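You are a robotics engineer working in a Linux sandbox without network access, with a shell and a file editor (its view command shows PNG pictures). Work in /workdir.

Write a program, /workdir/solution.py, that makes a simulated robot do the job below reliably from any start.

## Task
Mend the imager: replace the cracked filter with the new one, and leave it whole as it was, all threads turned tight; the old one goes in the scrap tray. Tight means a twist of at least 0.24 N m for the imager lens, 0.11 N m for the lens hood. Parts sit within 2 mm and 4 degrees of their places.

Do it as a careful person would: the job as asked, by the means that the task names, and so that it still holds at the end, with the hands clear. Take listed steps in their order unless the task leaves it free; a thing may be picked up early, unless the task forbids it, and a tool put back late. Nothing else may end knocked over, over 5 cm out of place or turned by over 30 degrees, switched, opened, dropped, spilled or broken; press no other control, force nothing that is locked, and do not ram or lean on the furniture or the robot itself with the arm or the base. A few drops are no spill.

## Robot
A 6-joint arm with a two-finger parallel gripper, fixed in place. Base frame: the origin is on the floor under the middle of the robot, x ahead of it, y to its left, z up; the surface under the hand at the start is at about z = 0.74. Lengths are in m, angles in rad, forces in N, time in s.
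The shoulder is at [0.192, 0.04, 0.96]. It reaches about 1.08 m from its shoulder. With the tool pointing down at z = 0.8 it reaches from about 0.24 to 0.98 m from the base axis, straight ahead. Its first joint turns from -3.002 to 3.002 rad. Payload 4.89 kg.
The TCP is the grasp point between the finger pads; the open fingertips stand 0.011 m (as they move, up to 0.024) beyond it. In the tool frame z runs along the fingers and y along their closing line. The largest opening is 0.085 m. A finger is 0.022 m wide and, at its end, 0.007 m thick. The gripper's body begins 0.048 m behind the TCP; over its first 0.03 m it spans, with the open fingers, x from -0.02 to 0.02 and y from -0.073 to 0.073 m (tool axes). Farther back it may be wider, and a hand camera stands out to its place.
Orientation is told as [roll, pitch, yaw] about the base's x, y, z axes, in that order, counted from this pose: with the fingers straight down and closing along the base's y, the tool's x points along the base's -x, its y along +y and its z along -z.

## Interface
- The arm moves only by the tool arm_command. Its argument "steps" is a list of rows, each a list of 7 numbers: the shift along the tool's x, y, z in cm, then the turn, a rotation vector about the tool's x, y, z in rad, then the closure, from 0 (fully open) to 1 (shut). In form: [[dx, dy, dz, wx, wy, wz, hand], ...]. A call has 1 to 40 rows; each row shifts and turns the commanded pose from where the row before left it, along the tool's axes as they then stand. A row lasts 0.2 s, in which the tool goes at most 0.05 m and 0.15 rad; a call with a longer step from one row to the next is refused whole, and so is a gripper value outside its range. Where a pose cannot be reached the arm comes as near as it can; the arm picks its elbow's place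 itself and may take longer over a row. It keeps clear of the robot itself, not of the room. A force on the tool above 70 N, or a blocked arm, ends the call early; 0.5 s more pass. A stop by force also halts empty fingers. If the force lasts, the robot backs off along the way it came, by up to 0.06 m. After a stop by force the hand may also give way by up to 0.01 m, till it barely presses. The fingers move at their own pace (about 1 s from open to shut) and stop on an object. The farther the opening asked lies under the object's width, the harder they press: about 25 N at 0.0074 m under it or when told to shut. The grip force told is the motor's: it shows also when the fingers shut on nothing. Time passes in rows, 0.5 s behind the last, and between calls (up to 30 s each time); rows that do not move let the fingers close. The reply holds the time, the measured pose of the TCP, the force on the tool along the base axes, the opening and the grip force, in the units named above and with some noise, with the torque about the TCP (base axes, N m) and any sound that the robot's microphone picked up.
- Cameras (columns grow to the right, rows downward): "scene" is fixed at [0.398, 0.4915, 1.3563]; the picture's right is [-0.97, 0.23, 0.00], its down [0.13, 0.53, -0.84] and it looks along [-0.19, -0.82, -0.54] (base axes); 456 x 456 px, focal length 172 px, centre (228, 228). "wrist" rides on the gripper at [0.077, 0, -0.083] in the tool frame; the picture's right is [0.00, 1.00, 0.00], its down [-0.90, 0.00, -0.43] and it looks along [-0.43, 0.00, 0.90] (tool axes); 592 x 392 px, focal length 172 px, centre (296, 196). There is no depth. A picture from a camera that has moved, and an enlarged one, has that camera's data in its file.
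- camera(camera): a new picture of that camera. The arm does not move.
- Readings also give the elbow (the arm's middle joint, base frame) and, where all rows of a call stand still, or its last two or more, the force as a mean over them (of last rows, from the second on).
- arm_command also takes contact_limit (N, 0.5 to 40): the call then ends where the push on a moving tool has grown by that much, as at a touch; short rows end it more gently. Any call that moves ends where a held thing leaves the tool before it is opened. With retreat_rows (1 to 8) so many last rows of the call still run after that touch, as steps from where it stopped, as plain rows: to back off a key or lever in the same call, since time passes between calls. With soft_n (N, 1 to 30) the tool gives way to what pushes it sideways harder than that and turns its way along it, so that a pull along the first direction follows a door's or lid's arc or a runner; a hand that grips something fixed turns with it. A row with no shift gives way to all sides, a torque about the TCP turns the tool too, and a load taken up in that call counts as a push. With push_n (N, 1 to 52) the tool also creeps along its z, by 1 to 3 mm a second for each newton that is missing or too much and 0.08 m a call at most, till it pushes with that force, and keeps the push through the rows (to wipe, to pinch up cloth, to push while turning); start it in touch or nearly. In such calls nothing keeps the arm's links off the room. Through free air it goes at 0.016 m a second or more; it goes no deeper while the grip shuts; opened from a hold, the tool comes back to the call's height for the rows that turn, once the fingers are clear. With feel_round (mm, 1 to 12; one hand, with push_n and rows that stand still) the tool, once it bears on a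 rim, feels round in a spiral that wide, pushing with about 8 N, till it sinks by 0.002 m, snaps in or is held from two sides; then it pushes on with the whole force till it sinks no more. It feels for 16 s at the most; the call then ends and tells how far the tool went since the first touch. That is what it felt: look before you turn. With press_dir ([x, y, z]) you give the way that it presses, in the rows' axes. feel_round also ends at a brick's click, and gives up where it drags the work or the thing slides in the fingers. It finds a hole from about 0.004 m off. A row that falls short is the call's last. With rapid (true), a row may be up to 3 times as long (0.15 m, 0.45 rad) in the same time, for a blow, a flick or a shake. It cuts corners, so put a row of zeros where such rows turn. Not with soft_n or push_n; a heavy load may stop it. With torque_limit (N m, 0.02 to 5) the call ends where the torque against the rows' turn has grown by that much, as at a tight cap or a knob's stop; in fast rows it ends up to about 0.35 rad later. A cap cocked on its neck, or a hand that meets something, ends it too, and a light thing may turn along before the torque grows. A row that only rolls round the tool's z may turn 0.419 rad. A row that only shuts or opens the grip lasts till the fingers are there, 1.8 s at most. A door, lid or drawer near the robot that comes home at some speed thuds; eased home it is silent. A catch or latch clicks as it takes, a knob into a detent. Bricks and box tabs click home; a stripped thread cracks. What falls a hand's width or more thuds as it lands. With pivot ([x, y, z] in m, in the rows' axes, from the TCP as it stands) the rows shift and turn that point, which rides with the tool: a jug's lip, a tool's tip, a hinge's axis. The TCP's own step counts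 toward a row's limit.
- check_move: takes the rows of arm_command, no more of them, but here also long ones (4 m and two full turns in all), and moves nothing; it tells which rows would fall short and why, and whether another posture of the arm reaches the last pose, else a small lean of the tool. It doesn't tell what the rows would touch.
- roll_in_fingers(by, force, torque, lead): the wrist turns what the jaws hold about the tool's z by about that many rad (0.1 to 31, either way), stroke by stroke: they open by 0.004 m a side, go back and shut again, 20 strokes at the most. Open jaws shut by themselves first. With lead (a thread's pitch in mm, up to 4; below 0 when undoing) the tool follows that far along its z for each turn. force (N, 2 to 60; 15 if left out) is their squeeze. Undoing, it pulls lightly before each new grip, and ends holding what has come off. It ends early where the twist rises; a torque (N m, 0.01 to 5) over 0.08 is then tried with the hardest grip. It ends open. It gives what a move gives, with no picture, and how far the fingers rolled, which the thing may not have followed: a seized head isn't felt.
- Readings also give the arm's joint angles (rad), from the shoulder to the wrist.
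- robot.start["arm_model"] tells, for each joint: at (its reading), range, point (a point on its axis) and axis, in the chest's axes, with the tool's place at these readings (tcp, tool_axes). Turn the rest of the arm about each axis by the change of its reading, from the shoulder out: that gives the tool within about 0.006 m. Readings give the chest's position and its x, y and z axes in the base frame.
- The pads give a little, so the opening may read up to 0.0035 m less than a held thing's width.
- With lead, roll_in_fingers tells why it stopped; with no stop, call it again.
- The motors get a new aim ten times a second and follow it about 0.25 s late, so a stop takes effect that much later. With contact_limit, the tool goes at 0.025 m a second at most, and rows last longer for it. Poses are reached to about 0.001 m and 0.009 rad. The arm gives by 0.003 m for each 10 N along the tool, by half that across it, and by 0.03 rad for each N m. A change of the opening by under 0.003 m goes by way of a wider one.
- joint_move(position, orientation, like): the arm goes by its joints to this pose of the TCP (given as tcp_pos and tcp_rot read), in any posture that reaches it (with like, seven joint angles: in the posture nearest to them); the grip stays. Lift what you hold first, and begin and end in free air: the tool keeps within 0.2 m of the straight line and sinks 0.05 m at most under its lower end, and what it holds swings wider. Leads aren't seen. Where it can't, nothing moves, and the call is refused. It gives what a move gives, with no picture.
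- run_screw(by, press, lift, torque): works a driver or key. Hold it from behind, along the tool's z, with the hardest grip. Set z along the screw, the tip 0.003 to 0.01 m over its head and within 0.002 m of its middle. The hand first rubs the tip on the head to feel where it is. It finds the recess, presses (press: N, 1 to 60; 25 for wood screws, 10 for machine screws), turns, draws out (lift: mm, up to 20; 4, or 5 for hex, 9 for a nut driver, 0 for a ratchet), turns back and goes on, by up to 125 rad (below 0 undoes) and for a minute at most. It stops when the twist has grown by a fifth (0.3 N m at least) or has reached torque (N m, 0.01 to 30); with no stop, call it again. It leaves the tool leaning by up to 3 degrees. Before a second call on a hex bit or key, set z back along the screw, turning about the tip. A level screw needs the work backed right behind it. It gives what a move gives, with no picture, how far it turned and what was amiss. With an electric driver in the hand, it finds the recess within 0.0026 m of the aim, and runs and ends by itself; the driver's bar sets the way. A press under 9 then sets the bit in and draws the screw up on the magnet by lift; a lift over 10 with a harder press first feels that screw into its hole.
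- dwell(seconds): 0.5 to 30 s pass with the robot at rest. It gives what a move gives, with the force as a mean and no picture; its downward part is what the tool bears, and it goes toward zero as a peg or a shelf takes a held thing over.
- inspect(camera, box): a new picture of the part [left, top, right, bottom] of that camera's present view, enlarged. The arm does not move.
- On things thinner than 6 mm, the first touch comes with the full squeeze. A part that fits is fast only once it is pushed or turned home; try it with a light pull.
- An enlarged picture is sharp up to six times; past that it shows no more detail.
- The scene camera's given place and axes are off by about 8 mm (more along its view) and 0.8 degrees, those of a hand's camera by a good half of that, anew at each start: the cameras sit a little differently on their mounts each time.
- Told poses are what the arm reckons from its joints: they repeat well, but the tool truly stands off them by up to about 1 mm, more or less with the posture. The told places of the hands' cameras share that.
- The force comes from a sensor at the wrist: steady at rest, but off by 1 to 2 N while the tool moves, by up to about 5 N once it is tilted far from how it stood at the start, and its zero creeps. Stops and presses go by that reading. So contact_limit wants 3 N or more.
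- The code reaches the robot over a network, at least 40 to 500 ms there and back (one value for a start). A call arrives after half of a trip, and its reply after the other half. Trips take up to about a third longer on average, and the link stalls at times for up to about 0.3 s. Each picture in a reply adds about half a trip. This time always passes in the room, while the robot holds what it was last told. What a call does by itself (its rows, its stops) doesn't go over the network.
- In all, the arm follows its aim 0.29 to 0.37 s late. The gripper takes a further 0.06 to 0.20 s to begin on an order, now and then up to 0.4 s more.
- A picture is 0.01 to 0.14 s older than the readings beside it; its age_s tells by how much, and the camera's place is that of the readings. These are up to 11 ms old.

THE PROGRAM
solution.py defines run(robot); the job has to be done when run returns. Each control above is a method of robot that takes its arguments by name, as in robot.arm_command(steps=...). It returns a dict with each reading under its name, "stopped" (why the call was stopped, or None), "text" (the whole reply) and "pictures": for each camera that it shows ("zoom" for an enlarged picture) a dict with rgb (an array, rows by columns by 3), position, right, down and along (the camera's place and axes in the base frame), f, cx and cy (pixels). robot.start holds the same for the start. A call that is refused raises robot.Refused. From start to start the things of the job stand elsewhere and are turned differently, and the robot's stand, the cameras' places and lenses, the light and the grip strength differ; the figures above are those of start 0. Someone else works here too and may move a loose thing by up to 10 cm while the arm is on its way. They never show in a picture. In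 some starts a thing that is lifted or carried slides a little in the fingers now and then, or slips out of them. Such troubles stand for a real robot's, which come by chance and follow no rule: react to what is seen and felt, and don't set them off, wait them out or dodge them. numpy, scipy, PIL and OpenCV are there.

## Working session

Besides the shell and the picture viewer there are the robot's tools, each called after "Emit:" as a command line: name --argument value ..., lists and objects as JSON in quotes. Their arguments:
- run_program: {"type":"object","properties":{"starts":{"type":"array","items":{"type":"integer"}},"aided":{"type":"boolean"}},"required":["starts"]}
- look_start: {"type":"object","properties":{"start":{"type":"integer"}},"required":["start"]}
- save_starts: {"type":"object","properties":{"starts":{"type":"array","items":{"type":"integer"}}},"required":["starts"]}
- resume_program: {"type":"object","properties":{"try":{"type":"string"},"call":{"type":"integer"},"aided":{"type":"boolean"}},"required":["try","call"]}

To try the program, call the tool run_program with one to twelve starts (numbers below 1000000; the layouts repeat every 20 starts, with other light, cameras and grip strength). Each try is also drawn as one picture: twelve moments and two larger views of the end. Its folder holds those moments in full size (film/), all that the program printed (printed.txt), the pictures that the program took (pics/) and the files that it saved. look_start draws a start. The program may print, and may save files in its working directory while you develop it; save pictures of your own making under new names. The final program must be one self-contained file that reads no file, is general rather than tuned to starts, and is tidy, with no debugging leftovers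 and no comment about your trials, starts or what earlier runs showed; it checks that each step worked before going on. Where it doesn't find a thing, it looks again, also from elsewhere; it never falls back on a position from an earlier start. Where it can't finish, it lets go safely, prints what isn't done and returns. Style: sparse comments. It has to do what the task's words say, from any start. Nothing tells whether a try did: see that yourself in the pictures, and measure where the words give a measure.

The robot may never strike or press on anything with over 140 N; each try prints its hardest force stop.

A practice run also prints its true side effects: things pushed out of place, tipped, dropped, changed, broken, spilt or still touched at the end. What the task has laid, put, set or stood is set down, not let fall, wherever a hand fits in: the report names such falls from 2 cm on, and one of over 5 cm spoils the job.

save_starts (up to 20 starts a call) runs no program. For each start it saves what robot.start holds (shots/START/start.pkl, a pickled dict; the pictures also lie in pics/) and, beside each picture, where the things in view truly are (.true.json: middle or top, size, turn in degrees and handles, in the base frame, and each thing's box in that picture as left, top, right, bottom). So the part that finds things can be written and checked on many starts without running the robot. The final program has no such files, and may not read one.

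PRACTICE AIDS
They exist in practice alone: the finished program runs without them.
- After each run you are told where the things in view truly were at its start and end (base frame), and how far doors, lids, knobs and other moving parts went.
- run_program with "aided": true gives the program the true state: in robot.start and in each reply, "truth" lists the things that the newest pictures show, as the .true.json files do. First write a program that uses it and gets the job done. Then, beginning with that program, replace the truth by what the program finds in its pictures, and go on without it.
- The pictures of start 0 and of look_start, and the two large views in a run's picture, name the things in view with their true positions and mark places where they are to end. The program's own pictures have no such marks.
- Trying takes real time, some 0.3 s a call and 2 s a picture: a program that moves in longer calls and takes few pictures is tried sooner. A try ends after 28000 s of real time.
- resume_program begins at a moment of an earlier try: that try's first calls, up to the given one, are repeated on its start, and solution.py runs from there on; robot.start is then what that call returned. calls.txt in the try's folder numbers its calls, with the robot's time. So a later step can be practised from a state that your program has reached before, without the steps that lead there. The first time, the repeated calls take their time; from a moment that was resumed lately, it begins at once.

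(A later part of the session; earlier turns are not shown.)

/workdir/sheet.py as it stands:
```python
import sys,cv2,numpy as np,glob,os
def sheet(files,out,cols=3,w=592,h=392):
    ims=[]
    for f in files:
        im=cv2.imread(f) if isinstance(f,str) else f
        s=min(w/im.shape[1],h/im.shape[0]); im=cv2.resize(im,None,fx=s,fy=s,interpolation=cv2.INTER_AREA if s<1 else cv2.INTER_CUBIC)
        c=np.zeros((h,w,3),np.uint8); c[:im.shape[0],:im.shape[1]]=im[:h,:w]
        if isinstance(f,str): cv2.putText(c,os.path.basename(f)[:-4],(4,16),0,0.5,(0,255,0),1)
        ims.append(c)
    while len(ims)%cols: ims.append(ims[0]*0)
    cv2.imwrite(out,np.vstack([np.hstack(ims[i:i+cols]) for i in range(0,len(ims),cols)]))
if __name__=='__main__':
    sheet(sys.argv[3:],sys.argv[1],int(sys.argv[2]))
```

```bash
cd /workdir; cat > lib.py <<'EOF'
import numpy as np, cv2, pickle
from scipy.spatial.transform import Rotation as Rot
np.set_printoptions(precision=4, suppress=True, linewidth=200)
R0 = np.diag([-1.0, 1.0, -1.0])
def rot_of(rpy): return Rot.from_euler('xyz', rpy).as_matrix() @ R0
class Arm:
    def __init__(s, robot, hand=0.0):
        s.r = robot; s.last = robot.start; s.hand = hand
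    @property
    def p(s): return np.array(s.last['tcp_pos'])
    @property
    def rpy(s):
        r, p, y = s.last['tcp_rot']; q = s.last['joint angles']
        return np.array([r, p, y + 2*np.pi*round((q[0]-q[6]-y)/(2*np.pi))])
    def note(s, r, tag=''):
        s.last = r
        print(f"{tag} t={r['t']} p={s.p} rpy={s.rpy.round(3)} F={r.get('mean force', r['contact_force'])} M={r['wrist_torque']} w={r['gripper_width']} g={r['grasp_force']}")
        extra=[l for l in r['text'].split('\n') if not l.startswith(('t:','tcp_','contact_force','wrist_torque','gripper_w','grasp_f','joint angles','elbow','chest','mean force','joints allow'))]
        if extra: print('    ', extra)
        return r
    def cmd(s, rows, tag='cmd', **kw):
        rows=[[float(x) for x in r] for r in rows]
        s.hand=rows[-1][6]
        return s.note(s.r.arm_command(steps=rows, **kw), tag)
    def go(s, p=None, yaw=None, pitch=0.0, hand=None, step=0.04, turn=0.12, tag='go', still=0, fine=0, **kw):
        p = s.p if p is None else np.array(p, float)
        e1 = np.array([0, pitch, s.rpy[2] if yaw is None else yaw])
        hand = s.hand if hand is None else hand
        for k in range(1+fine):
            p0, e0 = s.p, s.rpy
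            if k and np.linalg.norm(p-p0)<0.0003 and np.abs(e1-e0).max()<0.003: break
            n = max(1, int(np.ceil(max(np.linalg.norm(p - p0) / step, np.linalg.norm(e1-e0) / turn))))
            Rs = [rot_of(e0+(e1-e0)*i/n) for i in range(n+1)]
            rows = [[*(Rs[i].T @ (p-p0)/n*100), *Rot.from_matrix(Rs[i].T@Rs[i+1]).as_rotvec(), hand] for i in range(n)]
            rows += [[0,0,0,0,0,0,hand]]*still
            for i in range(0, len(rows), 40):
                r = s.cmd(rows[i:i+40], tag, **kw)
                if r['stopped']: return r
        return r
    def dz(s, d, step=0.01, still=0, tag='dz', **kw):
        n=max(1,int(np.ceil(abs(d)/step-1e-6)))
        return s.cmd([[0,0,-d/n*100,0,0,0,s.hand]]*n+[[0,0,0,0,0,0,s.hand]]*still, tag, **kw)
    def grip(s, hand): return s.cmd([[0,0,0,0,0,0,hand]], 'grip')
def proj(pic, P):
    d = np.asarray(P, float) - np.asarray(pic['position'])
    z = d @ np.asarray(pic['along'])
    return np.stack([pic['cx'] + pic['f'] * (d @ np.asarray(pic['right'])) / z, pic['cy'] + pic['f'] * (d @ np.asarray(pic['down'])) / z], -1)
def zoom(robot, pic, P, half, cam='wrist'):
    u, v = proj(pic, P)
    h, w = pic['rgb'].shape[:2]
    l = int(np.clip(u - half, 0, w - 2 * half)); t = int(np.clip(v - half, 0, h - 2 * half))
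    r = robot.inspect(camera=cam, box=[l, t, l + 2 * half, t + 2 * half])
    return r['pictures']['zoom']
def truth(r):
    return {x['name']: x for x in r['truth']}
def show(r, *names):
    T = truth(r)
    print('      T', '; '.join(f"{n[:10]} {T[n]['centre']} {T[n]['yaw']} {T[n]['tilt']}" for n in names or ('lens hood','imager lens','cracked filter','new filter') if n in T))
def shot(robot): 
    r = robot.camera(camera='wrist'); return r['pictures']['wrist']
def tshow(robot, *names):
    r = robot.camera(camera='wrist')
    if 'truth' in r: show(r, *names)
    return r['pictures']['wrist']
EOF
cat runs/004_start2/calls.txt | sed -n 14,28p
cat > ex3.py <<'EOF'
def run(robot):
    a = Arm(robot)
    c = np.array([0.394,0.635,0.864])
    a.go([c[0]-0.07, c[1], 0.96], 0, hand=0)
    a.go([c[0]-0.06, c[1], 0.87], 0,-0.6)
    pic=tshow(robot)
    zoom(robot,pic,c,50)
    a.go([c[0]-0.07, c[1], 0.96], 0)
    a.go([c[0], c[1], 0.93], 0)
    a.go([c[0], c[1], 0.880], 0, hand=0.3, fine=2)
    pic=tshow(robot)
    zoom(robot,pic,c,50)
    a.grip(0.65)
    pic=tshow(robot)
    zoom(robot,pic,c,50)
    for i in range(10):
        a.dz(0.001, still=3)
    pic=tshow(robot)
    a.dz(0.03, step=0.005)
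    pic=tshow(robot)
    zoom(robot,pic,c+[0,0,0.02],60)
    a.go([0.384,0.81,0.93],0)
    a.go([0.384,0.81,0.78],0)
    a.dz(-0.03,step=0.003,contact_limit=4)
    pic=tshow(robot)
    a.grip(0.4)
    a.dz(0.16,0.04)
    pic=tshow(robot)
    a.go([c[0], c[1], 0.93], 0,hand=0)
    a.go([c[0], c[1], 0.89], 0,fine=2)
    pic=tshow(robot)
    zoom(robot,pic,c,50)
    a.go([c[0]-0.07, c[1], 0.96], 0)
    a.go([c[0]-0.06, c[1], 0.87], 0,-0.6)
    pic=tshow(robot)
    zoom(robot,pic,c,50)
    a.go([c[0]-0.07, c[1], 0.96], 0)
EOF
cat lib.py ex3.py > solution.py
```

```text
14 105.1 s roll_in_fingers
15 105.3 s camera
16 107.5 s arm_command
17 107.6 s camera
18 107.8 s inspect
19 109.5 s arm_command
20 111.0 s arm_command
21 111.1 s camera
22 113.6 s arm_command
23 113.8 s camera
24 115.3 s arm_command
25 117.0 s arm_command
26 117.1 s camera
27 119.5 s arm_command
28 121.3 s arm_command
```

Emit:
resume_program --try "004_start2" --call 26 --aided true

```text
start 2: the program ran to its end; ended at 169 s after 46 calls; force stops 0; side effects: none; picture: runs/005_start2/film.png
truly, at the start (base frame, m): new filter middle [0.49, 0.501, 0.747], turned -60.0 degrees; lamp ring middle [0.394, 0.635, 0.803], turned -90.0 degrees; imager lens middle [0.394, 0.635, 0.832], turned -90.0 degrees; lens hood middle [0.394, 0.635, 0.864], turned -90.0 degrees; cracked filter middle [0.394, 0.635, 0.861], turned -90.0 degrees; scrap tray inside top [0.384, 0.81, 0.744], turned 90.0 degrees; brown mailer left inner wall middle [0.338, 0.243, 0.741], turned to 0.0 degrees (shut 90.0, open 0.0); brown mailer left wall top middle [0.338, 0.215, 0.741], turned to -0.0 degrees (shut 90.0, open 0.0); loan battery middle [0.464, 0.333, 0.753], turned -2.0 degrees; brown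 mailer left outer wall middle [0.338, 0.187, 0.741], turned to -0.0 degrees (shut 90.0, open 0.0); brown mailer left front ear middle [0.263, 0.18, 0.741], turned to -0.0 degrees (shut 90.0, open 0.0); brown mailer left back ear middle [0.413, 0.18, 0.741], turned to 0.0 degrees (shut 90.0, open 0.0); brown mailer left lid wing middle [0.492, 0.172, 0.741], turned to 0.0 degrees (shut 90.0, open 0.0); brown mailer middle [0.338, 0.065, 0.741], turned -90.0 degrees; brown mailer front wall middle [0.261, 0.065, 0.741], turned to 0.0 degrees (shut 90.0, open 0.0); brown mailer back wall middle [0.415, 0.065, 0.741], turned to -0.0 degrees (shut 90.0, open 0.0)
truly, at the end (base frame, m): new filter middle [0.49, 0.501, 0.747], turned -60.0 degrees; lamp ring middle [0.394, 0.635, 0.803], turned -90.0 degrees; imager lens middle [0.394, 0.635, 0.832], turned -90.0 degrees; lens hood middle [0.301, 0.55, 0.758], turned -90.0 degrees; cracked filter middle [0.383, 0.81, 0.751], turned -82.0 degrees; scrap tray inside top [0.384, 0.81, 0.744], turned 90.0 degrees; scrap tray middle [0.384, 0.81, 0.753], turned -90.0 degrees; leaflet middle [0.677, 0.645, 0.873], turned -89.0 degrees; loan battery middle [0.464, 0.333, 0.753], turned -2.0 degrees; brown mailer left inner wall middle [0.338, 0.243, 0.741], turned to 0.0 degrees (shut 90.0, open 0.0)
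truly, parts that move: brown mailer left inner wall turns from 90 (shut) to 0 (open) degrees: 0 at the start, 0 to 0 on the way, 0 at the end; brown mailer left wall top turns from 90 (shut) to 0 (open) degrees: -0 at the start, -0 to -0 on the way, -0 at the end; brown mailer left outer wall turns from 90 (shut) to 0 (open) degrees: -0 at the start, -0 to -0 on the way, -0 at the end; brown mailer left front ear turns from 90 (shut) to 0 (open) degrees: -0 at the start, -0 to -0 on the way, -0 at the end; brown mailer left back ear turns from 90 (shut) to 0 (open) degrees: 0 at the start, 0 to 0 on the way, 0 at the end; brown mailer left lid wing turns from 90 (shut) to 0 (open) degrees: 0 at the start, 0 to 0 on the way, 0 at the end; brown mailer front wall turns from 90 (shut) to 0 (open) degrees: 0 at the start, 0 to 0 on the way, 0 at the end; brown mailer back wall turns from 90 (shut) to 0 (open) degrees: -0 at the start, -0 to -0 on the way, -0 at the end
 F=[0.4, -0.1, -0.1] M=[0.01, 0.04, 0.0] w=0.0399 g=23.3
      T lens hood [0.301, 0.55, 0.758] -90.0 0; imager len [0.394, 0.635, 0.832] -90.0 0; cracked fi [0.394, 0.635, 0.901] -90.0 0; new filter [0.49, 0.501, 0.747] -60.0 0
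go t=152.7 p=[0.3832 0.8102 0.9283] rpy=[-0.006  0.     0.002] F=[0.2, -0.4, -0.6] M=[0.04, 0.03, 0.0] w=0.0399 g=22.6
go t=154.2 p=[0.3839 0.8104 0.7808] rpy=[ 0.    -0.002  0.   ] F=[0.2, 0.4, -0.4] M=[-0.07, 0.01, 0.01] w=0.0396 g=22.2
dz t=155.9 p=[0.3837 0.8104 0.7704] rpy=[-0.002 -0.002  0.   ] F=[0.4, 0.2, 0.5] M=[-0.05, 0.03, 0.02] w=0.0396 g=21.8
     ["stopped in row 6: the force on the tool changed by as much as was asked; the commanded pose now lies on the row's line, as far along as the tool got"]
      T lens hood [0.301, 0.55, 0.758] -90.0 0; imager len [0.394, 0.635, 0.832] -90.0 0; cracked fi [0.383, 0.81, 0.751] -82.0 0; new filter [0.49, 0.501, 0.747] -60.0 0
grip t=157.2 p=[0.3837 0.8104 0.7704] rpy=[-0.002 -0.002  0.   ] F=[0.15, 0.13, 0.15] M=[-0.01, -0.02, 0.02] w=0.0508 g=0.2
dz t=158.6 p=[0.3844 0.8098 0.9299] rpy=[ 0.    -0.002  0.   ] F=[0.1, 0.4, -0.7] M=[-0.08, -0.02, 0.0] w=0.0508 g=0.0
      T lens hood [0.301, 0.55, 0.758] -90.0 0; imager len [0.394, 0.635, 0.832] -90.0 0; cracked fi [0.383, 0.81, 0.751] -82.0 0; new filter [0.49, 0.501, 0.747] -60.0 0
go t=160.5 p=[0.3934 0.6347 0.93  ] rpy=[ 0.002 -0.002  0.   ] F=[0.1, 0.4, -0.3] M=[-0.08, 0.01, 0.0] w=0.0852 g=0.0
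go t=161.6 p=[0.394  0.6354 0.8902] rpy=[0.002 0.007 0.   ] F=[0.2, 0.3, -0.2] M=[-0.07, 0.0, 0.02] w=0.0852 g=0.1
go t=162.5 p=[0.3939 0.635  0.8894] rpy=[ 0.    -0.002  0.   ] F=[0.0, 0.0, 0.3] M=[-0.03, -0.02, 0.01] w=0.0852 g=0.1
go t=163.4 p=[0.3939 0.6351 0.8904] rpy=[ 0.    -0.002  0.   ] F=[0.6, -0.2, 0.0] M=[0.0, 0.05, -0.01] w=0.0852 g=0.1
      T lens hood [0.301, 0.55, 0.758] -90.0 0; imager len [0.394, 0.635, 0.832] -90.0 0; cracked fi [0.383, 0.81, 0.751] -82.0 0; new filter [0.49, 0.501, 0.747] -60.0 0
go t=165.2 p=[0.324  0.6345 0.9597] rpy=[ 0.    -0.003  0.   ] F=[0.9, 0.3, -0.4] M=[-0.06, 0.1, -0.01] w=0.0852 g=0.1
go t=166.9 p=[0.3343 0.6355 0.8697] rpy=[-0.004 -0.593  0.   ] F=[0.1, 0.0, 1.0] M=[-0.01, 0.06, -0.01] w=0.0852 g=0.2
      T lens hood [0.301, 0.55, 0.758] -90.0 0; imager len [0.394, 0.635, 0.832] -90.0 0; cracked fi [0.383, 0.81, 0.751] -82.0 0; new filter [0.49, 0.501, 0.747] -60.0 0
go t=168.9 p=[0.3227 0.6344 0.9609] rpy=[ 0.002 -0.005  0.003] F=[0.5, 0.1, -0.6] M=[-0.03, 0.06, -0.01] w=0.0852 g=0.1
```

```bash
cd /workdir; cat runs/005_start2/printed.txt | cut -c1-220; P=runs/005_start2/pics; python3 sheet.py v/a.png 3 runs/004_start2/pics/*18_zoom.png $P/*zoom.png; ls $P/*.png
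```

```text
go t=123.3 p=[0.3248 0.6352 0.9591] rpy=[-0.004 -0.009 -0.003] F=[0.9, 0.5, 0.1] M=[-0.07, 0.11, 0.0] w=0.0852 g=0.1
go t=125.0 p=[0.3338 0.6348 0.8706] rpy=[ 0.007 -0.593 -0.005] F=[0.8, 0.0, 1.7] M=[-0.02, 0.21, 0.01] w=0.0852 g=0.0
      T lens hood [0.301, 0.55, 0.758] -90.0 0; imager len [0.394, 0.635, 0.832] -90.0 0; cracked fi [0.394, 0.635, 0.861] -90.0 0; new filter [0.49, 0.501, 0.747] -60.0 0
go t=127.0 p=[0.3236 0.6359 0.9592] rpy=[-0.004 -0.002  0.002] F=[0.6, 0.4, 0.0] M=[-0.06, 0.08, 0.01] w=0.0852 g=0.0
go t=128.1 p=[0.3949 0.635  0.9305] rpy=[0.002 0.    0.002] F=[0.2, -0.1, 0.1] M=[-0.01, 0.0, 0.0] w=0.0852 g=0.1
go t=129.2 p=[0.3933 0.6344 0.8793] rpy=[0.    0.    0.002] F=[-0.1, 0.5, 0.2] M=[-0.08, -0.02, 0.02] w=0.06 g=0.2
go t=130.1 p=[0.394  0.6355 0.8804] rpy=[0.002 0.    0.002] F=[-0.3, 0.4, 0.1] M=[-0.07, -0.05, 0.01] w=0.06 g=0.0
go t=131.0 p=[0.3939 0.6355 0.8804] rpy=[ 0.002  0.    -0.007] F=[0.0, 0.1, -0.1] M=[-0.03, -0.02, 0.0] w=0.06 g=0.0
      T lens hood [0.301, 0.55, 0.758] -90.0 0; imager len [0.394, 0.635, 0.832] -90.0 0; cracked fi [0.394, 0.635, 0.861] -90.0 0; new filter [0.49, 0.501, 0.747] -60.0 0
grip t=132.9 p=[0.3949 0.6349 0.8804] rpy=[ 0.002  0.    -0.007] F=[-0.38, 0.16, 0.18] M=[-0.01, -0.11, -0.01] w=0.0399 g=23.0
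      T lens hood [0.301, 0.55, 0.758] -90.0 0; imager len [0.394, 0.635, 0.832] -90.0 0; cracked fi [0.394, 0.635, 0.861] -90.0 0; new filter [0.49, 0.501, 0.747] -60.0 0
dz t=134.8 p=[0.3949 0.6349 0.8804] rpy=[ 0.002  0.    -0.007] F=[-0.37, 0.24, 0.31] M=[-0.06, -0.09, -0.01] w=0.0399 g=23.0
dz t=136.3 p=[0.3949 0.6351 0.8813] rpy=[ 0.002  0.    -0.007] F=[-0.2, 0.05, -0.43] M=[-0.04, -0.01, 0.0] w=0.0399 g=23.1
dz t=137.8 p=[0.3949 0.6349 0.8825] rpy=[ 0.002  0.    -0.007] F=[-0.13, -0.03, -0.37] M=[-0.02, -0.01, 0.0] w=0.0399 g=22.8
dz t=139.3 p=[0.395  0.6349 0.8843] rpy=[ 0.002  0.    -0.007] F=[-0.1, -0.01, -0.67] M=[-0.01, -0.04, 0.0] w=0.0399 g=22.8
dz t=140.8 p=[0.3947 0.635  0.8852] rpy=[ 0.002  0.    -0.007] F=[0.04, -0.27, -0.39] M=[0.03, 0.01, -0.01] w=0.0399 g=23.0
dz t=142.3 p=[0.3951 0.6349 0.8859] rpy=[ 0.002  0.    -0.007] F=[0.29, 0.13, -0.2] M=[-0.03, 0.04, -0.02] w=0.0399 g=23.2
dz t=143.8 p=[0.3952 0.6349 0.887 ] rpy=[ 0.002  0.    -0.007] F=[0.21, 0.15, -0.34] M=[-0.05, 0.02, -0.01] w=0.0399 g=22.8
dz t=145.3 p=[0.3951 0.635  0.888 ] rpy=[ 0.002  0.    -0.007] F=[0.08, 0.08, -0.26] M=[-0.01, 0.01, -0.01] w=0.0399 g=22.5
dz t=146.8 p=[0.395  0.6351 0.8889] rpy=[ 0.002  0.    -0.007] F=[0.34, 0.11, -0.48] M=[-0.03, 0.04, -0.02] w=0.0399 g=22.4
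dz t=148.3 p=[0.3943 0.6353 0.8899] rpy=[ 0.002  0.    -0.007] F=[0.15, 0.18, -0.47] M=[-0.06, 0.02, -0.01] w=0.0399 g=23.4
      T lens hood [0.301, 0.55, 0.758] -90.0 0; imager len [0.394, 0.635, 0.832] -90.0 0; cracked fi [0.393, 0.636, 0.87] -90.0 0; new filter [0.49, 0.501, 0.747] -60.0 0
dz t=150.4 p=[0.3946 0.635  0.9202] rpy=[ 0.002  0.    -0.007] F=[0.4, -0.1, -0.1] M=[0.01, 0.04, 0.0] w=0.0399 g=23.3
      T lens hood [0.301, 0.55, 0.758] -90.0 0; imager len [0.394, 0.635, 0.832] -90.0 0; cracked fi [0.394, 0.635, 0.901] -90.0 0; new filter [0.49, 0.501, 0.747] -60.0 0
go t=152.7 p=[0.3832 0.8102 0.9283] rpy=[-0.006  0.     0.002] F=[0.2, -0.4, -0.6] M=[0.04, 0.03, 0.0] w=0.0399 g=22.6
go t=154.2 p=[0.3839 0.8104 0.7808] rpy=[ 0.    -0.002  0.   ] F=[0.2, 0.4, -0.4] M=[-0.07, 0.01, 0.01] w=0.0396 g=22.2
dz t=155.9 p=[0.3837 0.8104 0.7704] rpy=[-0.002 -0.002  0.   ] F=[0.4, 0.2, 0.5] M=[-0.05, 0.03, 0.02] w=0.0396 g=21.8
     ["stopped in row 6: the force on the tool changed by as much as was asked; the commanded pose now lies on the row's line, as far along as the tool got"]
      T lens hood [0.301, 0.55, 0.758] -90.0 0; imager len [0.394, 0.635, 0.832] -90.0 0; cracked fi [0.383, 0.81, 0.751] -82.0 0; new filter [0.49, 0.501, 0.747] -60.0 0
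grip t=157.2 p=[0.3837 0.8104 0.7704] rpy=[-0.002 -0.002  0.   ] F=[0.15, 0.13, 0.15] M=[-0.01, -0.02, 0.02] w=0.0508 g=0.2
dz t=158.6 p=[0.3844 0.8098 0.9299] rpy=[ 0.    -0.002  0.   ] F=[0.1, 0.4, -0.7] M=[-0.08, -0.02, 0.0] w=0.0508 g=0.0
      T lens hood [0.301, 0.55, 0.758] -90.0 0; imager len [0.394, 0.635, 0.832] -90.0 0; cracked fi [0.383, 0.81, 0.751] -82.0 0; new filter [0.49, 0.501, 0.747] -60.0 0
go t=160.5 p=[0.3934 0.6347 0.93  ] rpy=[ 0.002 -0.002  0.   ] F=[0.1, 0.4, -0.3] M=[-0.08, 0.01, 0.0] w=0.0852 g=0.0
go t=161.6 p=[0.394  0.6354 0.8902] rpy=[0.002 0.007 0.   ] F=[0.2, 0.3, -0.2] M=[-0.07, 0.0, 0.02] w=0.0852 g=0.1
go t=162.5 p=[0.3939 0.635  0.8894] rpy=[ 0.    -0.002  0.   ] F=[0.0, 0.0, 0.3] M=[-0.03, -0.02, 0.01] w=0.0852 g=0.1
go t=163.4 p=[0.3939 0.6351 0.8904] rpy=[ 0.    -0.002  0.   ] F=[0.6, -0.2, 0.0] M=[0.0, 0.05, -0.01] w=0.0852 g=0.1
      T lens hood [0.301, 0.55, 0.758] -90.0 0; imager len [0.394, 0.635, 0.832] -90.0 0; cracked fi [0.383, 0.81, 0.751] -82.0 0; new filter [0.49, 0.501, 0.747] -60.0 0
go t=165.2 p=[0.324  0.6345 0.9597] rpy=[ 0.    -0.003  0.   ] F=[0.9, 0.3, -0.4] M=[-0.06, 0.1, -0.01] w=0.0852 g=0.1
go t=166.9 p=[0.3343 0.6355 0.8697] rpy=[-0.004 -0.593  0.   ] F=[0.1, 0.0, 1.0] M=[-0.01, 0.06, -0.01] w=0.0852 g=0.2
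      T lens hood [0.301, 0.55, 0.758] -90.0 0; imager len [0.394, 0.635, 0.832] -90.0 0; cracked fi [0.383, 0.81, 0.751] -82.0 0; new filter [0.49, 0.501, 0.747] -60.0 0
go t=168.9 p=[0.3227 0.6344 0.9609] rpy=[ 0.002 -0.005  0.003] F=[0.5, 0.1, -0.6] M=[-0.03, 0.06, -0.01] w=0.0852 g=0.1
runs/005_start2/pics/035_wrist.png
runs/005_start2/pics/039_wrist.png
runs/005_start2/pics/040_zoom.png
runs/005_start2/pics/047_wrist.png
runs/005_start2/pics/048_zoom.png
runs/005_start2/pics/050_wrist.png
runs/005_start2/pics/051_zoom.png
runs/005_start2/pics/064_wrist.png
runs/005_start2/pics/066_wrist.png
runs/005_start2/pics/067_zoom.png
runs/005_start2/pics/072_wrist.png
runs/005_start2/pics/075_wrist.png
runs/005_start2/pics/081_wrist.png
runs/005_start2/pics/082_zoom.png
runs/005_start2/pics/085_wrist.png
runs/005_start2/pics/086_zoom.png[ WARN:0@0.008] global loadsave.cpp:275 findDecoder imread_('runs/004_start2/pics/*18_zoom.png'): can't open/read file: check file path/integrity
Traceback (most recent call last):
  File "/workdir/sheet.py", line 13, in <module>
    sheet(sys.argv[3:],sys.argv[1],int(sys.argv[2]))
    ~~~~~^^^^^^^^^^^^^^^^^^^^^^^^^^^^^^^^^^^^^^^^^^^
  File "/workdir/sheet.py", line 6, in sheet
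    s=min(w/im.shape[1],h/im.shape[0]); im=cv2.resize(im,None,fx=s,fy=s,interpolation=cv2.INTER_AREA if s<1 else cv2.INTER_CUBIC)
            ^^^^^^^^
AttributeError: 'NoneType' object has no attribute 'shape'
```

```bash
cd /workdir; P=runs/005_start2/pics; python3 sheet.py v/a.png 3 runs/004_start2/pics/$(ls runs/004_start2/pics | grep zoom.png | head -1) $P/*zoom.png $P/072_wrist.png $P/085_wrist.png
```

```text
(no output)
```

View /workdir/v/a.png

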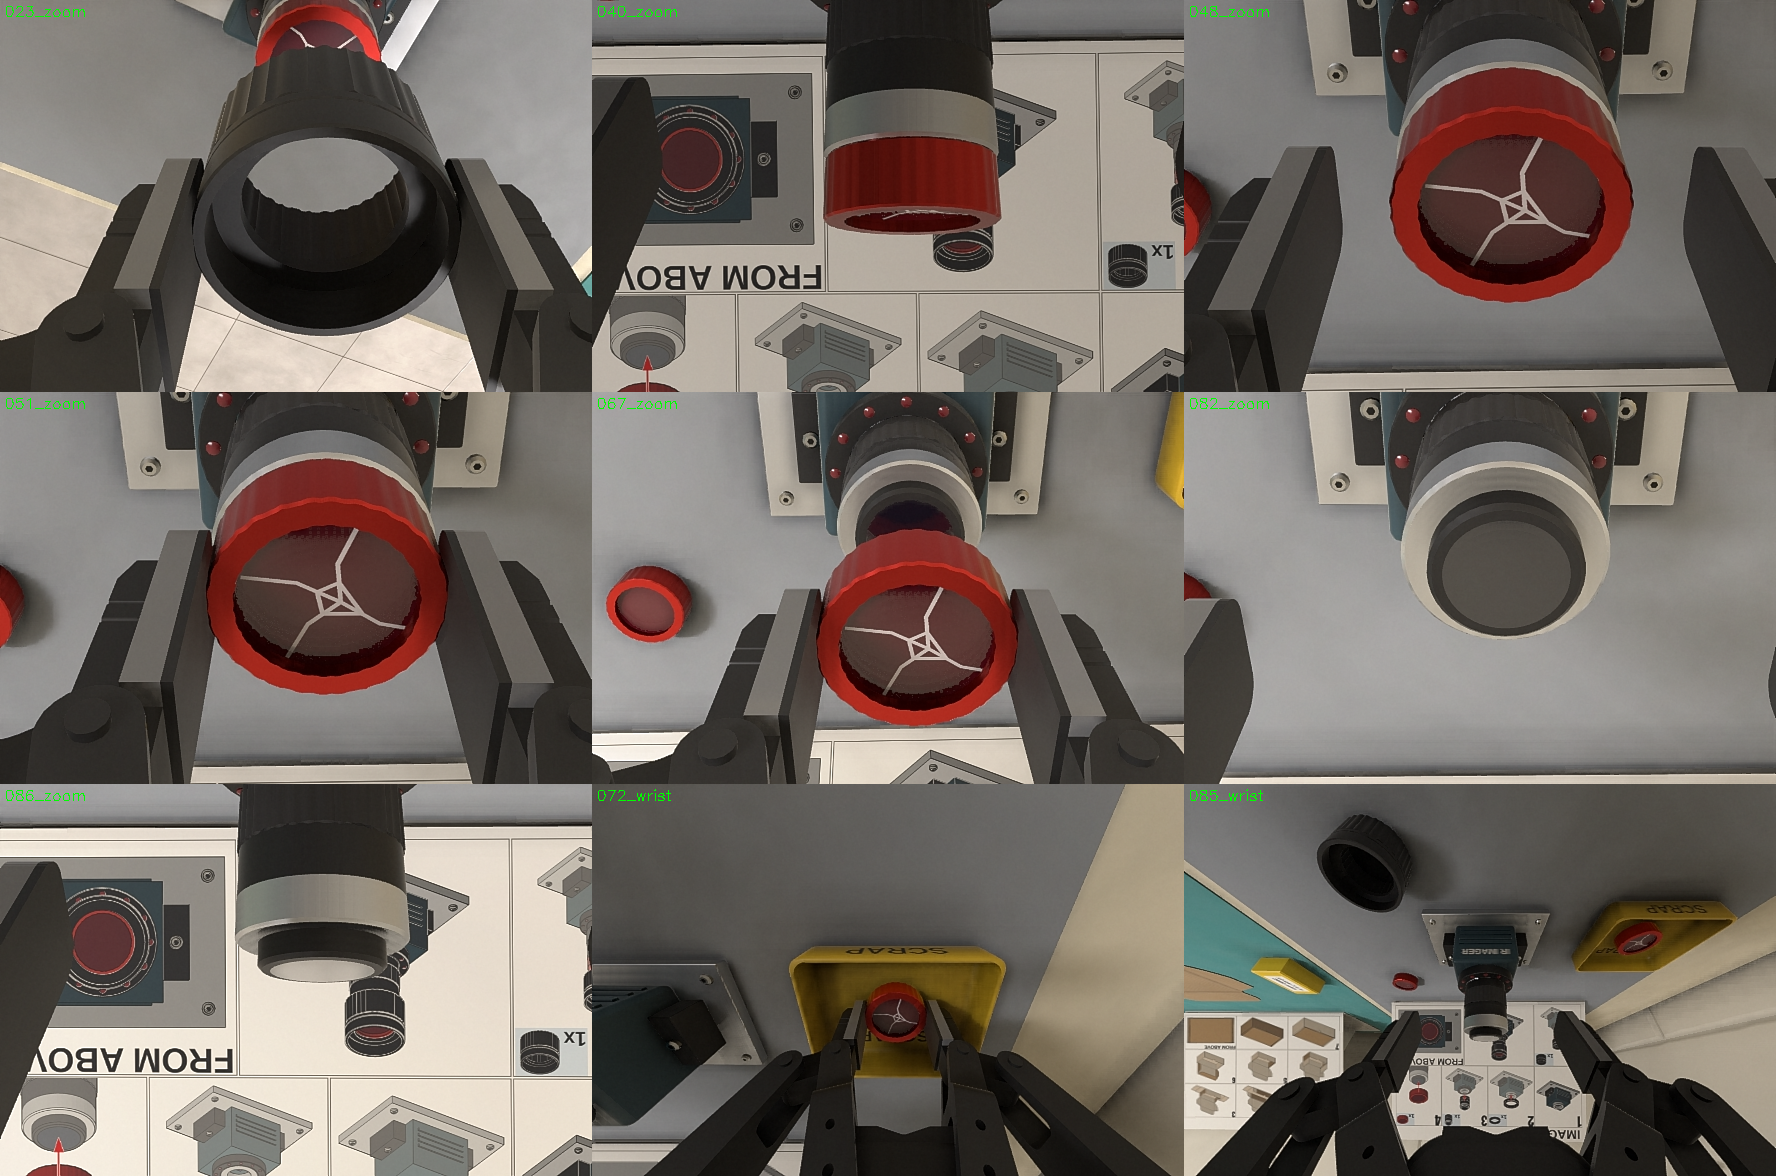

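```bash
cd /workdir; tail -2 runs/005_start2/calls.txt; cat > ex4.py <<'EOF'
def run(robot):
    a = Arm(robot)
    c = np.array([0.394,0.635,0.864]); n=np.array([0.49,0.501]); h=[0.301,0.55]
    a.go([*n,0.93],0.8,hand=0.25)
    a.go([*n,0.79],0.8)
    a.go([*n,0.7665],0.8,fine=2)
    a.grip(0.65)
    a.dz(0.16,0.04)
    a.go([c[0],c[1],0.92],0.8)
    a.go([c[0],c[1],0.892],0.8,fine=2)
    pic=tshow(robot); zoom(robot,pic,c,50)
    a.dz(-0.02,0.002,contact_limit=4)
    pic=tshow(robot); zoom(robot,pic,c,50)
    a.grip(0.3)
    a.dz(0.06,0.03)
    tshow(robot)
    a.go([*h,0.93],0.8,hand=0.1)
    a.go([*h,0.7816],0.8,fine=2)
    a.grip(0.6)
    a.dz(0.16,0.04)
    a.go([c[0],c[1],0.94],3.5)
    a.go([c[0],c[1],0.915],3.5,fine=2)
    pic=tshow(robot); zoom(robot,pic,c+[0,0,0.03],60)
    a.dz(-0.03,0.002,contact_limit=4)
    pic=tshow(robot); zoom(robot,pic,c,60)
    for i in range(5):
        a.cmd([[0,0,0,0,0,0.2,a.hand]]*5+[[0,0,0,0,0,0,a.hand]]*2, push_n=4)
        tshow(robot,'lens hood')
EOF
cat lib.py ex4.py > solution.py
```

```text
71 167.2 s inspect
72 168.9 s arm_command
```

Emit:
resume_program --try "005_start2" --call 72 --aided true

```text
start 2: the program ran to its end; ended at 218 s after 44 calls; force stops 0; side effects: ir hood is still touched; picture: runs/006_start2/film.png
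truly, at the start (base frame, m): new filter middle [0.49, 0.501, 0.747], turned -60.0 degrees; lamp ring middle [0.394, 0.635, 0.803], turned -90.0 degrees; imager lens middle [0.394, 0.635, 0.832], turned -90.0 degrees; lens hood middle [0.394, 0.635, 0.864], turned -90.0 degrees; cracked filter middle [0.394, 0.635, 0.861], turned -90.0 degrees; scrap tray inside top [0.384, 0.81, 0.744], turned 90.0 degrees; brown mailer left inner wall middle [0.338, 0.243, 0.741], turned to 0.0 degrees (shut 90.0, open 0.0); brown mailer left wall top middle [0.338, 0.215, 0.741], turned to -0.0 degrees (shut 90.0, open 0.0); loan battery middle [0.464, 0.333, 0.753], turned -2.0 degrees; brown mailer left outer wall middle [0.338, 0.187, 0.741], turned to -0.0 degrees (shut 90.0, open 0.0); brown mailer left front ear middle [0.263, 0.18, 0.741], turned to -0.0 degrees (shut 90.0, open 0.0); brown mailer left back ear middle [0.413, 0.18, 0.741], turned to 0.0 degrees (shut 90.0, open 0.0); brown mailer left lid wing middle [0.492, 0.172, 0.741], turned to 0.0 degrees (shut 90.0, open 0.0); brown mailer middle [0.338, 0.065, 0.741], turned -90.0 degrees; brown mailer front wall middle [0.261, 0.065, 0.741], turned to 0.0 degrees (shut 90.0, open 0.0); brown mailer back wall middle [0.415, 0.065, 0.741], turned to -0.0 degrees (shut 90.0, open 0.0)
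truly, at the end (base frame, m): new filter middle [0.394, 0.635, 0.861], turned 44.0 degrees; lamp ring middle [0.394, 0.635, 0.803], turned -90.0 degrees; imager lens middle [0.394, 0.635, 0.832], turned -90.0 degrees; lens hood middle [0.395, 0.625, 0.885], turned 139.0 degrees; cracked filter middle [0.383, 0.81, 0.751], turned -82.0 degrees; scrap tray inside top [0.384, 0.81, 0.744], turned 90.0 degrees; scrap tray middle [0.384, 0.81, 0.753], turned -90.0 degrees; leaflet middle [0.677, 0.645, 0.873], turned -89.0 degrees; loan battery middle [0.464, 0.333, 0.753], turned -2.0 degrees; brown mailer left inner wall middle [0.338, 0.243, 0.741], turned to 0.0 degrees (shut 90.0, open 0.0)
truly, parts that move: brown mailer left inner wall turns from 90 (shut) to 0 (open) degrees: 0 at the start, 0 to 0 on the way, 0 at the end; brown mailer left wall top turns from 90 (shut) to 0 (open) degrees: -0 at the start, -0 to -0 on the way, -0 at the end; brown mailer left outer wall turns from 90 (shut) to 0 (open) degrees: -0 at the start, -0 to -0 on the way, -0 at the end; brown mailer left front ear turns from 90 (shut) to 0 (open) degrees: -0 at the start, -0 to -0 on the way, -0 at the end; brown mailer left back ear turns from 90 (shut) to 0 (open) degrees: 0 at the start, 0 to 0 on the way, 0 at the end; brown mailer left lid wing turns from 90 (shut) to 0 (open) degrees: 0 at the start, 0 to 0 on the way, 0 at the end; brown mailer front wall turns from 90 (shut) to 0 (open) degrees: 0 at the start, 0 to 0 on the way, 0 at the end; brown mailer back wall turns from 90 (shut) to 0 (open) degrees: -0 at the start, -0 to -0 on the way, -0 at the end
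82 ] rpy=[0.005 0.009 0.801] F=[0.5, 0.2, 0.0] M=[-0.07, 0.01, 0.01] w=0.0768 g=0.5
go t=192.2 p=[0.3013 0.5495 0.782 ] rpy=[ 0.    -0.004  0.801] F=[0.4, 0.3, -0.3] M=[-0.05, 0.03, 0.0] w=0.0768 g=0.1
go t=193.1 p=[0.3007 0.5508 0.7809] rpy=[ 0.    -0.004  0.801] F=[0.0, -0.1, -0.6] M=[-0.02, -0.04, 0.01] w=0.0768 g=0.1
grip t=195.0 p=[0.3012 0.5507 0.783 ] rpy=[ 0.    -0.006  0.801] F=[0.84, -0.31, 2.41] M=[-0.1, 0.03, -0.02] w=0.0485 g=25.7
dz t=196.5 p=[0.3005 0.5499 0.941 ] rpy=[ 0.    -0.002  0.801] F=[0.3, 0.4, -0.5] M=[-0.07, 0.03, -0.03] w=0.0485 g=26.2
go t=201.8 p=[0.3944 0.6357 0.9407] rpy=[-0.002  0.003  3.49 ] F=[0.6, 0.0, -1.0] M=[-0.02, 0.05, 0.02] w=0.0485 g=25.9
go t=202.7 p=[0.3943 0.6346 0.9155] rpy=[ 0.005 -0.003  3.503] F=[0.1, 0.6, -0.5] M=[-0.1, -0.01, 0.01] w=0.0485 g=25.1
go t=203.6 p=[0.3929 0.6349 0.9151] rpy=[0.    0.002 3.503] F=[0.9, 0.6, -0.3] M=[-0.09, 0.11, 0.0] w=0.0485 g=26.1
go t=204.5 p=[0.3945 0.6353 0.9139] rpy=[0.    0.002 3.503] F=[0.2, 0.3, 0.3] M=[-0.06, 0.02, 0.01] w=0.0485 g=26.1
      T lens hood [0.385, 0.632, 0.888] 66.0 4; imager len [0.394, 0.635, 0.832] -90.0 0; cracked fi [0.383, 0.81, 0.751] -82.0 0; new filter [0.394, 0.635, 0.861] -59.0 0
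dz t=206.3 p=[0.3943 0.6352 0.9112] rpy=[0.    0.002 3.503] F=[0.0, 0.7, 0.5] M=[-0.1, -0.04, 0.02] w=0.0485 g=25.9
     ["stopped in row 4: the force on the tool changed by as much as was asked; the commanded pose now lies on the row's line, as far along as the tool got"]
      T lens hood [0.385, 0.632, 0.885] 66.0 4; imager len [0.394, 0.635, 0.832] -90.0 0; cracked fi [0.383, 0.81, 0.751] -82.0 0; new filter [0.394, 0.635, 0.861] -59.0 0
cmd t=208.8 p=[0.3954 0.6352 0.9108] rpy=[0.004 0.    2.492] F=[1.44, -1.0, 4.05] M=[-0.24, 0.0, 0.0] w=0.0485 g=25.5
      T lens hood [0.387, 0.641, 0.885] 8.0 4
cmd t=211.0 p=[0.3946 0.6353 0.9109] rpy=[0.004 0.003 1.492] F=[0.28, -0.83, 3.75] M=[-0.06, 0.09, -0.01] w=0.0485 g=26.0
      T lens hood [0.395, 0.645, 0.885] -49.0 4
cmd t=213.3 p=[0.3946 0.6355 0.9109] rpy=[0.002 0.002 0.497] F=[0.42, 0.41, 3.94] M=[-0.13, 0.0, 0.02] w=0.0485 g=25.8
      T lens hood [0.403, 0.64, 0.885] -106.0 4
cmd t=215.6 p=[0.3947 0.6352 0.9109] rpy=[-0.002 -0.001 -0.505] F=[0.79, -0.34, 3.52] M=[-0.08, 0.03, 0.0] w=0.0485 g=26.0
      T lens hood [0.403, 0.63, 0.885] -164.0 4
cmd t=217.8 p=[0.3946 0.635  0.9109] rpy=[-0.002 -0.002 -1.506] F=[0.3, 0.03, 3.7] M=[-0.08, 0.01, 0.01] w=0.0485 g=25.7
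      T lens hood [0.395, 0.625, 0.885] 139.0 4
```

```bash
cd /workdir; head -28 runs/006_start2/printed.txt | cut -c1-200;  P=runs/006_start2/pics; python3 sheet.py v/a.png 2 $P/*zoom.png; cat runs/006_start2/calls.txt | sed -n '72,100p' | tr '\n' ';'
```

```text
go t=171.0 p=[0.4905 0.5005 0.9297] rpy=[0.004 0.009 0.796] F=[-0.2, 0.7, -0.1] M=[-0.14, -0.05, -0.01] w=0.0644 g=0.1
go t=172.5 p=[0.4905 0.5011 0.7903] rpy=[-0.002 -0.003  0.803] F=[0.4, -0.3, 0.3] M=[0.04, 0.03, 0.01] w=0.0644 g=0.0
go t=173.4 p=[0.4899 0.5015 0.7665] rpy=[-0.002 -0.003  0.803] F=[0.2, 0.6, 0.4] M=[-0.11, 0.02, 0.01] w=0.0644 g=0.0
go t=174.3 p=[0.4908 0.5011 0.7665] rpy=[-0.002 -0.005  0.794] F=[0.2, 0.6, 0.0] M=[-0.11, 0.01, 0.0] w=0.0644 g=0.1
go t=175.3 p=[0.4895 0.5005 0.7665] rpy=[0.004 0.007 0.803] F=[0.0, 0.5, -0.4] M=[-0.09, -0.02, -0.01] w=0.0644 g=0.0
grip t=177.4 p=[0.4895 0.5005 0.7665] rpy=[0.005 0.007 0.803] F=[-0.12, 0.52, -0.26] M=[-0.09, -0.02, 0.0] w=0.0388 g=25.3
dz t=178.9 p=[0.49   0.5009 0.9272] rpy=[0.005 0.007 0.803] F=[0.0, 0.5, -0.9] M=[-0.09, -0.02, 0.0] w=0.0388 g=25.2
go t=180.8 p=[0.3944 0.6351 0.9189] rpy=[-0.004 -0.002  0.801] F=[0.0, 0.1, -0.3] M=[-0.03, 0.0, 0.0] w=0.0388 g=25.4
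go t=181.7 p=[0.3945 0.635  0.8917] rpy=[-0.002  0.     0.803] F=[-0.2, -0.5, -0.4] M=[0.05, -0.05, 0.0] w=0.0388 g=25.0
go t=182.6 p=[0.3936 0.6353 0.8926] rpy=[0.005 0.002 0.794] F=[0.3, 0.0, -0.3] M=[-0.01, 0.02, 0.0] w=0.0388 g=25.6
go t=183.4 p=[0.3945 0.6351 0.8917] rpy=[-0.002  0.     0.803] F=[-0.4, 0.4, -0.5] M=[-0.07, -0.03, 0.0] w=0.0388 g=25.1
      T lens hood [0.301, 0.55, 0.758] -90.0 0; imager len [0.394, 0.635, 0.832] -90.0 0; cracked fi [0.383, 0.81, 0.751] -82.0 0; new filter [0.395, 0.635, 0.866] -59.0 0
dz t=185.4 p=[0.3939 0.635  0.8866] rpy=[-0.002  0.     0.801] F=[-0.4, 0.1, 0.5] M=[-0.03, -0.03, 0.01] w=0.0384 g=25.3
     ["stopped in row 5: the force on the tool changed by as much as was asked; the commanded pose now lies on the row's line, as far along as the tool got"]
      T lens hood [0.301, 0.55, 0.758] -90.0 0; imager len [0.394, 0.635, 0.832] -90.0 0; cracked fi [0.383, 0.81, 0.751] -82.0 0; new filter [0.394, 0.635, 0.861] -59.0 0
grip t=187.1 p=[0.3939 0.635  0.8866] rpy=[-0.002  0.     0.801] F=[0.05, 0.4, 0.18] M=[-0.09, 0.0, 0.01] w=0.06 g=0.0
dz t=188.2 p=[0.3939 0.6344 0.9462] rpy=[-0.002 -0.002  0.801] F=[0.0, 0.3, -0.4] M=[-0.07, 0.0, -0.02] w=0.06 g=0.0
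      T lens hood [0.301, 0.55, 0.758] -90.0 0; imager len [0.394, 0.635, 0.832] -90.0 0; cracked fi [0.383, 0.81, 0.751] -82.0 0; new filter [0.394, 0.635, 0.861] -59.0 0
go t=189.8 p=[0.3009 0.55   0.9301] rpy=[-0.002 -0.004  0.801] F=[0.0, 0.1, -0.9] M=[-0.04, -0.02, 0.01] w=0.0768 g=0.1
go t=191.3 p=[0.3002 0.5502 0.782 ] rpy=[0.005 0.009 0.801] F=[0.5, 0.2, 0.0] M=[-0.07, 0.01, 0.01] w=0.0768 g=0.5
go t=192.2 p=[0.3013 0.5495 0.782 ] rpy=[ 0.    -0.004  0.801] F=[0.4, 0.3, -0.3] M=[-0.05, 0.03, 0.0] w=0.0768 g=0.1
go t=193.1 p=[0.3007 0.5508 0.7809] rpy=[ 0.    -0.004  0.801] F=[0.0, -0.1, -0.6] M=[-0.02, -0.04, 0.01] w=0.0768 g=0.1
grip t=195.0 p=[0.3012 0.5507 0.783 ] rpy=[ 0.    -0.006  0.801] F=[0.84, -0.31, 2.41] M=[-0.1, 0.03, -0.02] w=0.0485 g=25.7
dz t=196.5 p=[0.3005 0.5499 0.941 ] rpy=[ 0.    -0.002  0.801] F=[0.3, 0.4, -0.5] M=[-0.07, 0.03, -0.03] w=0.0485 g=26.2
go t=201.8 p=[0.3944 0.6357 0.9407] rpy=[-0.002  0.003  3.49 ] F=[0.6, 0.0, -1.0] M=[-0.02, 0.05, 0.02] w=0.0485 g=25.9
go t=202.7 p=[0.3943 0.6346 0.9155] rpy=[ 0.005 -0.003  3.503] F=[0.1, 0.6, -0.5] M=[-0.1, -0.01, 0.01] w=0.0485 g=25.1
go t=203.6 p=[0.3929 0.6349 0.9151] rpy=[0.    0.002 3.503] F=[0.9, 0.6, -0.3] M=[-0.09, 0.11, 0.0] w=0.0485 g=26.1
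go t=204.5 p=[0.3945 0.6353 0.9139] rpy=[0.    0.002 3.503] F=[0.2, 0.3, 0.3] M=[-0.06, 0.02, 0.01] w=0.0485 g=26.1
72 168.9 s arm_command;73 171.0 s arm_command;74 172.5 s arm_command;75 173.4 s arm_command;76 174.3 s arm_command;77 175.3 s arm_command;78 177.4 s arm_command;79 178.9 s arm_command;80 180.8 s arm_command;81 181.7 s arm_command;82 182.6 s arm_command;83 183.4 s arm_command;84 183.6 s camera;85 183.8 s inspect;86 185.4 s arm_command;87 185.5 s camera;88 185.7 s inspect;89 187.1 s arm_command;90 188.2 s arm_command;91 188.2 s camera;92 189.8 s arm_command;93 191.3 s arm_command;94 192.2 s arm_command;95 193.1 s arm_command;96 195.0 s arm_command;97 196.5 s arm_command;98 201.8 s arm_command;99 202.7 s arm_command;100 203.6 s arm_command;
```

View /workdir/v/a.png

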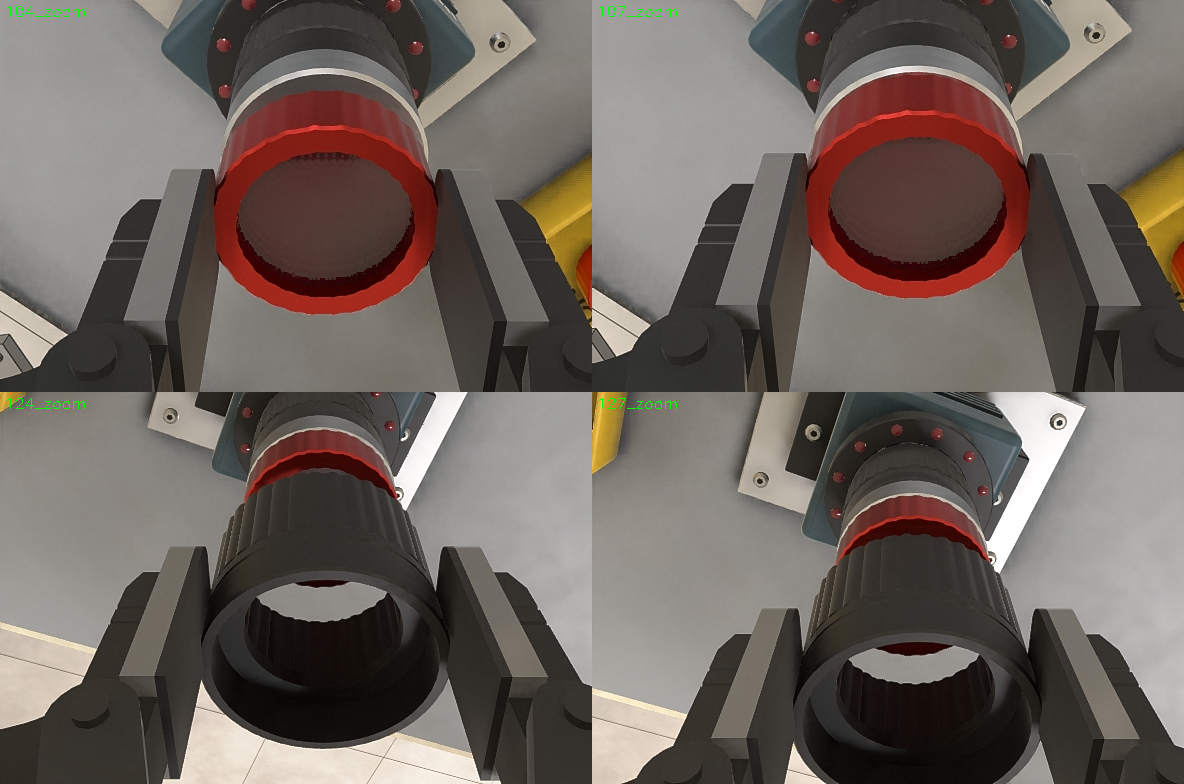

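```bash
cd /workdir; cat > ex5.py <<'EOF'
def run(robot):
    a = Arm(robot,0.1)
    c = np.array([0.394,0.635,0.864]); n=np.array([0.49,0.501]); h=[0.301,0.55]
    pic=tshow(robot,'lens hood'); zoom(robot,pic,[*h,0.77],60)
    r=a.grip(0.6); show(r,'lens hood')
    pic=tshow(robot,'lens hood'); zoom(robot,pic,[*h,0.77],60)
    for i in range(4):
        r=a.dz(0.04,0.04); show(r,'lens hood')
    r=a.go([c[0],c[1],0.94],3.5); show(r,'lens hood')
    pic=tshow(robot); zoom(robot,pic,c+[0,0,0.05],60)
EOF
cat lib.py ex5.py > solution.py
```

```text
(no output)
```

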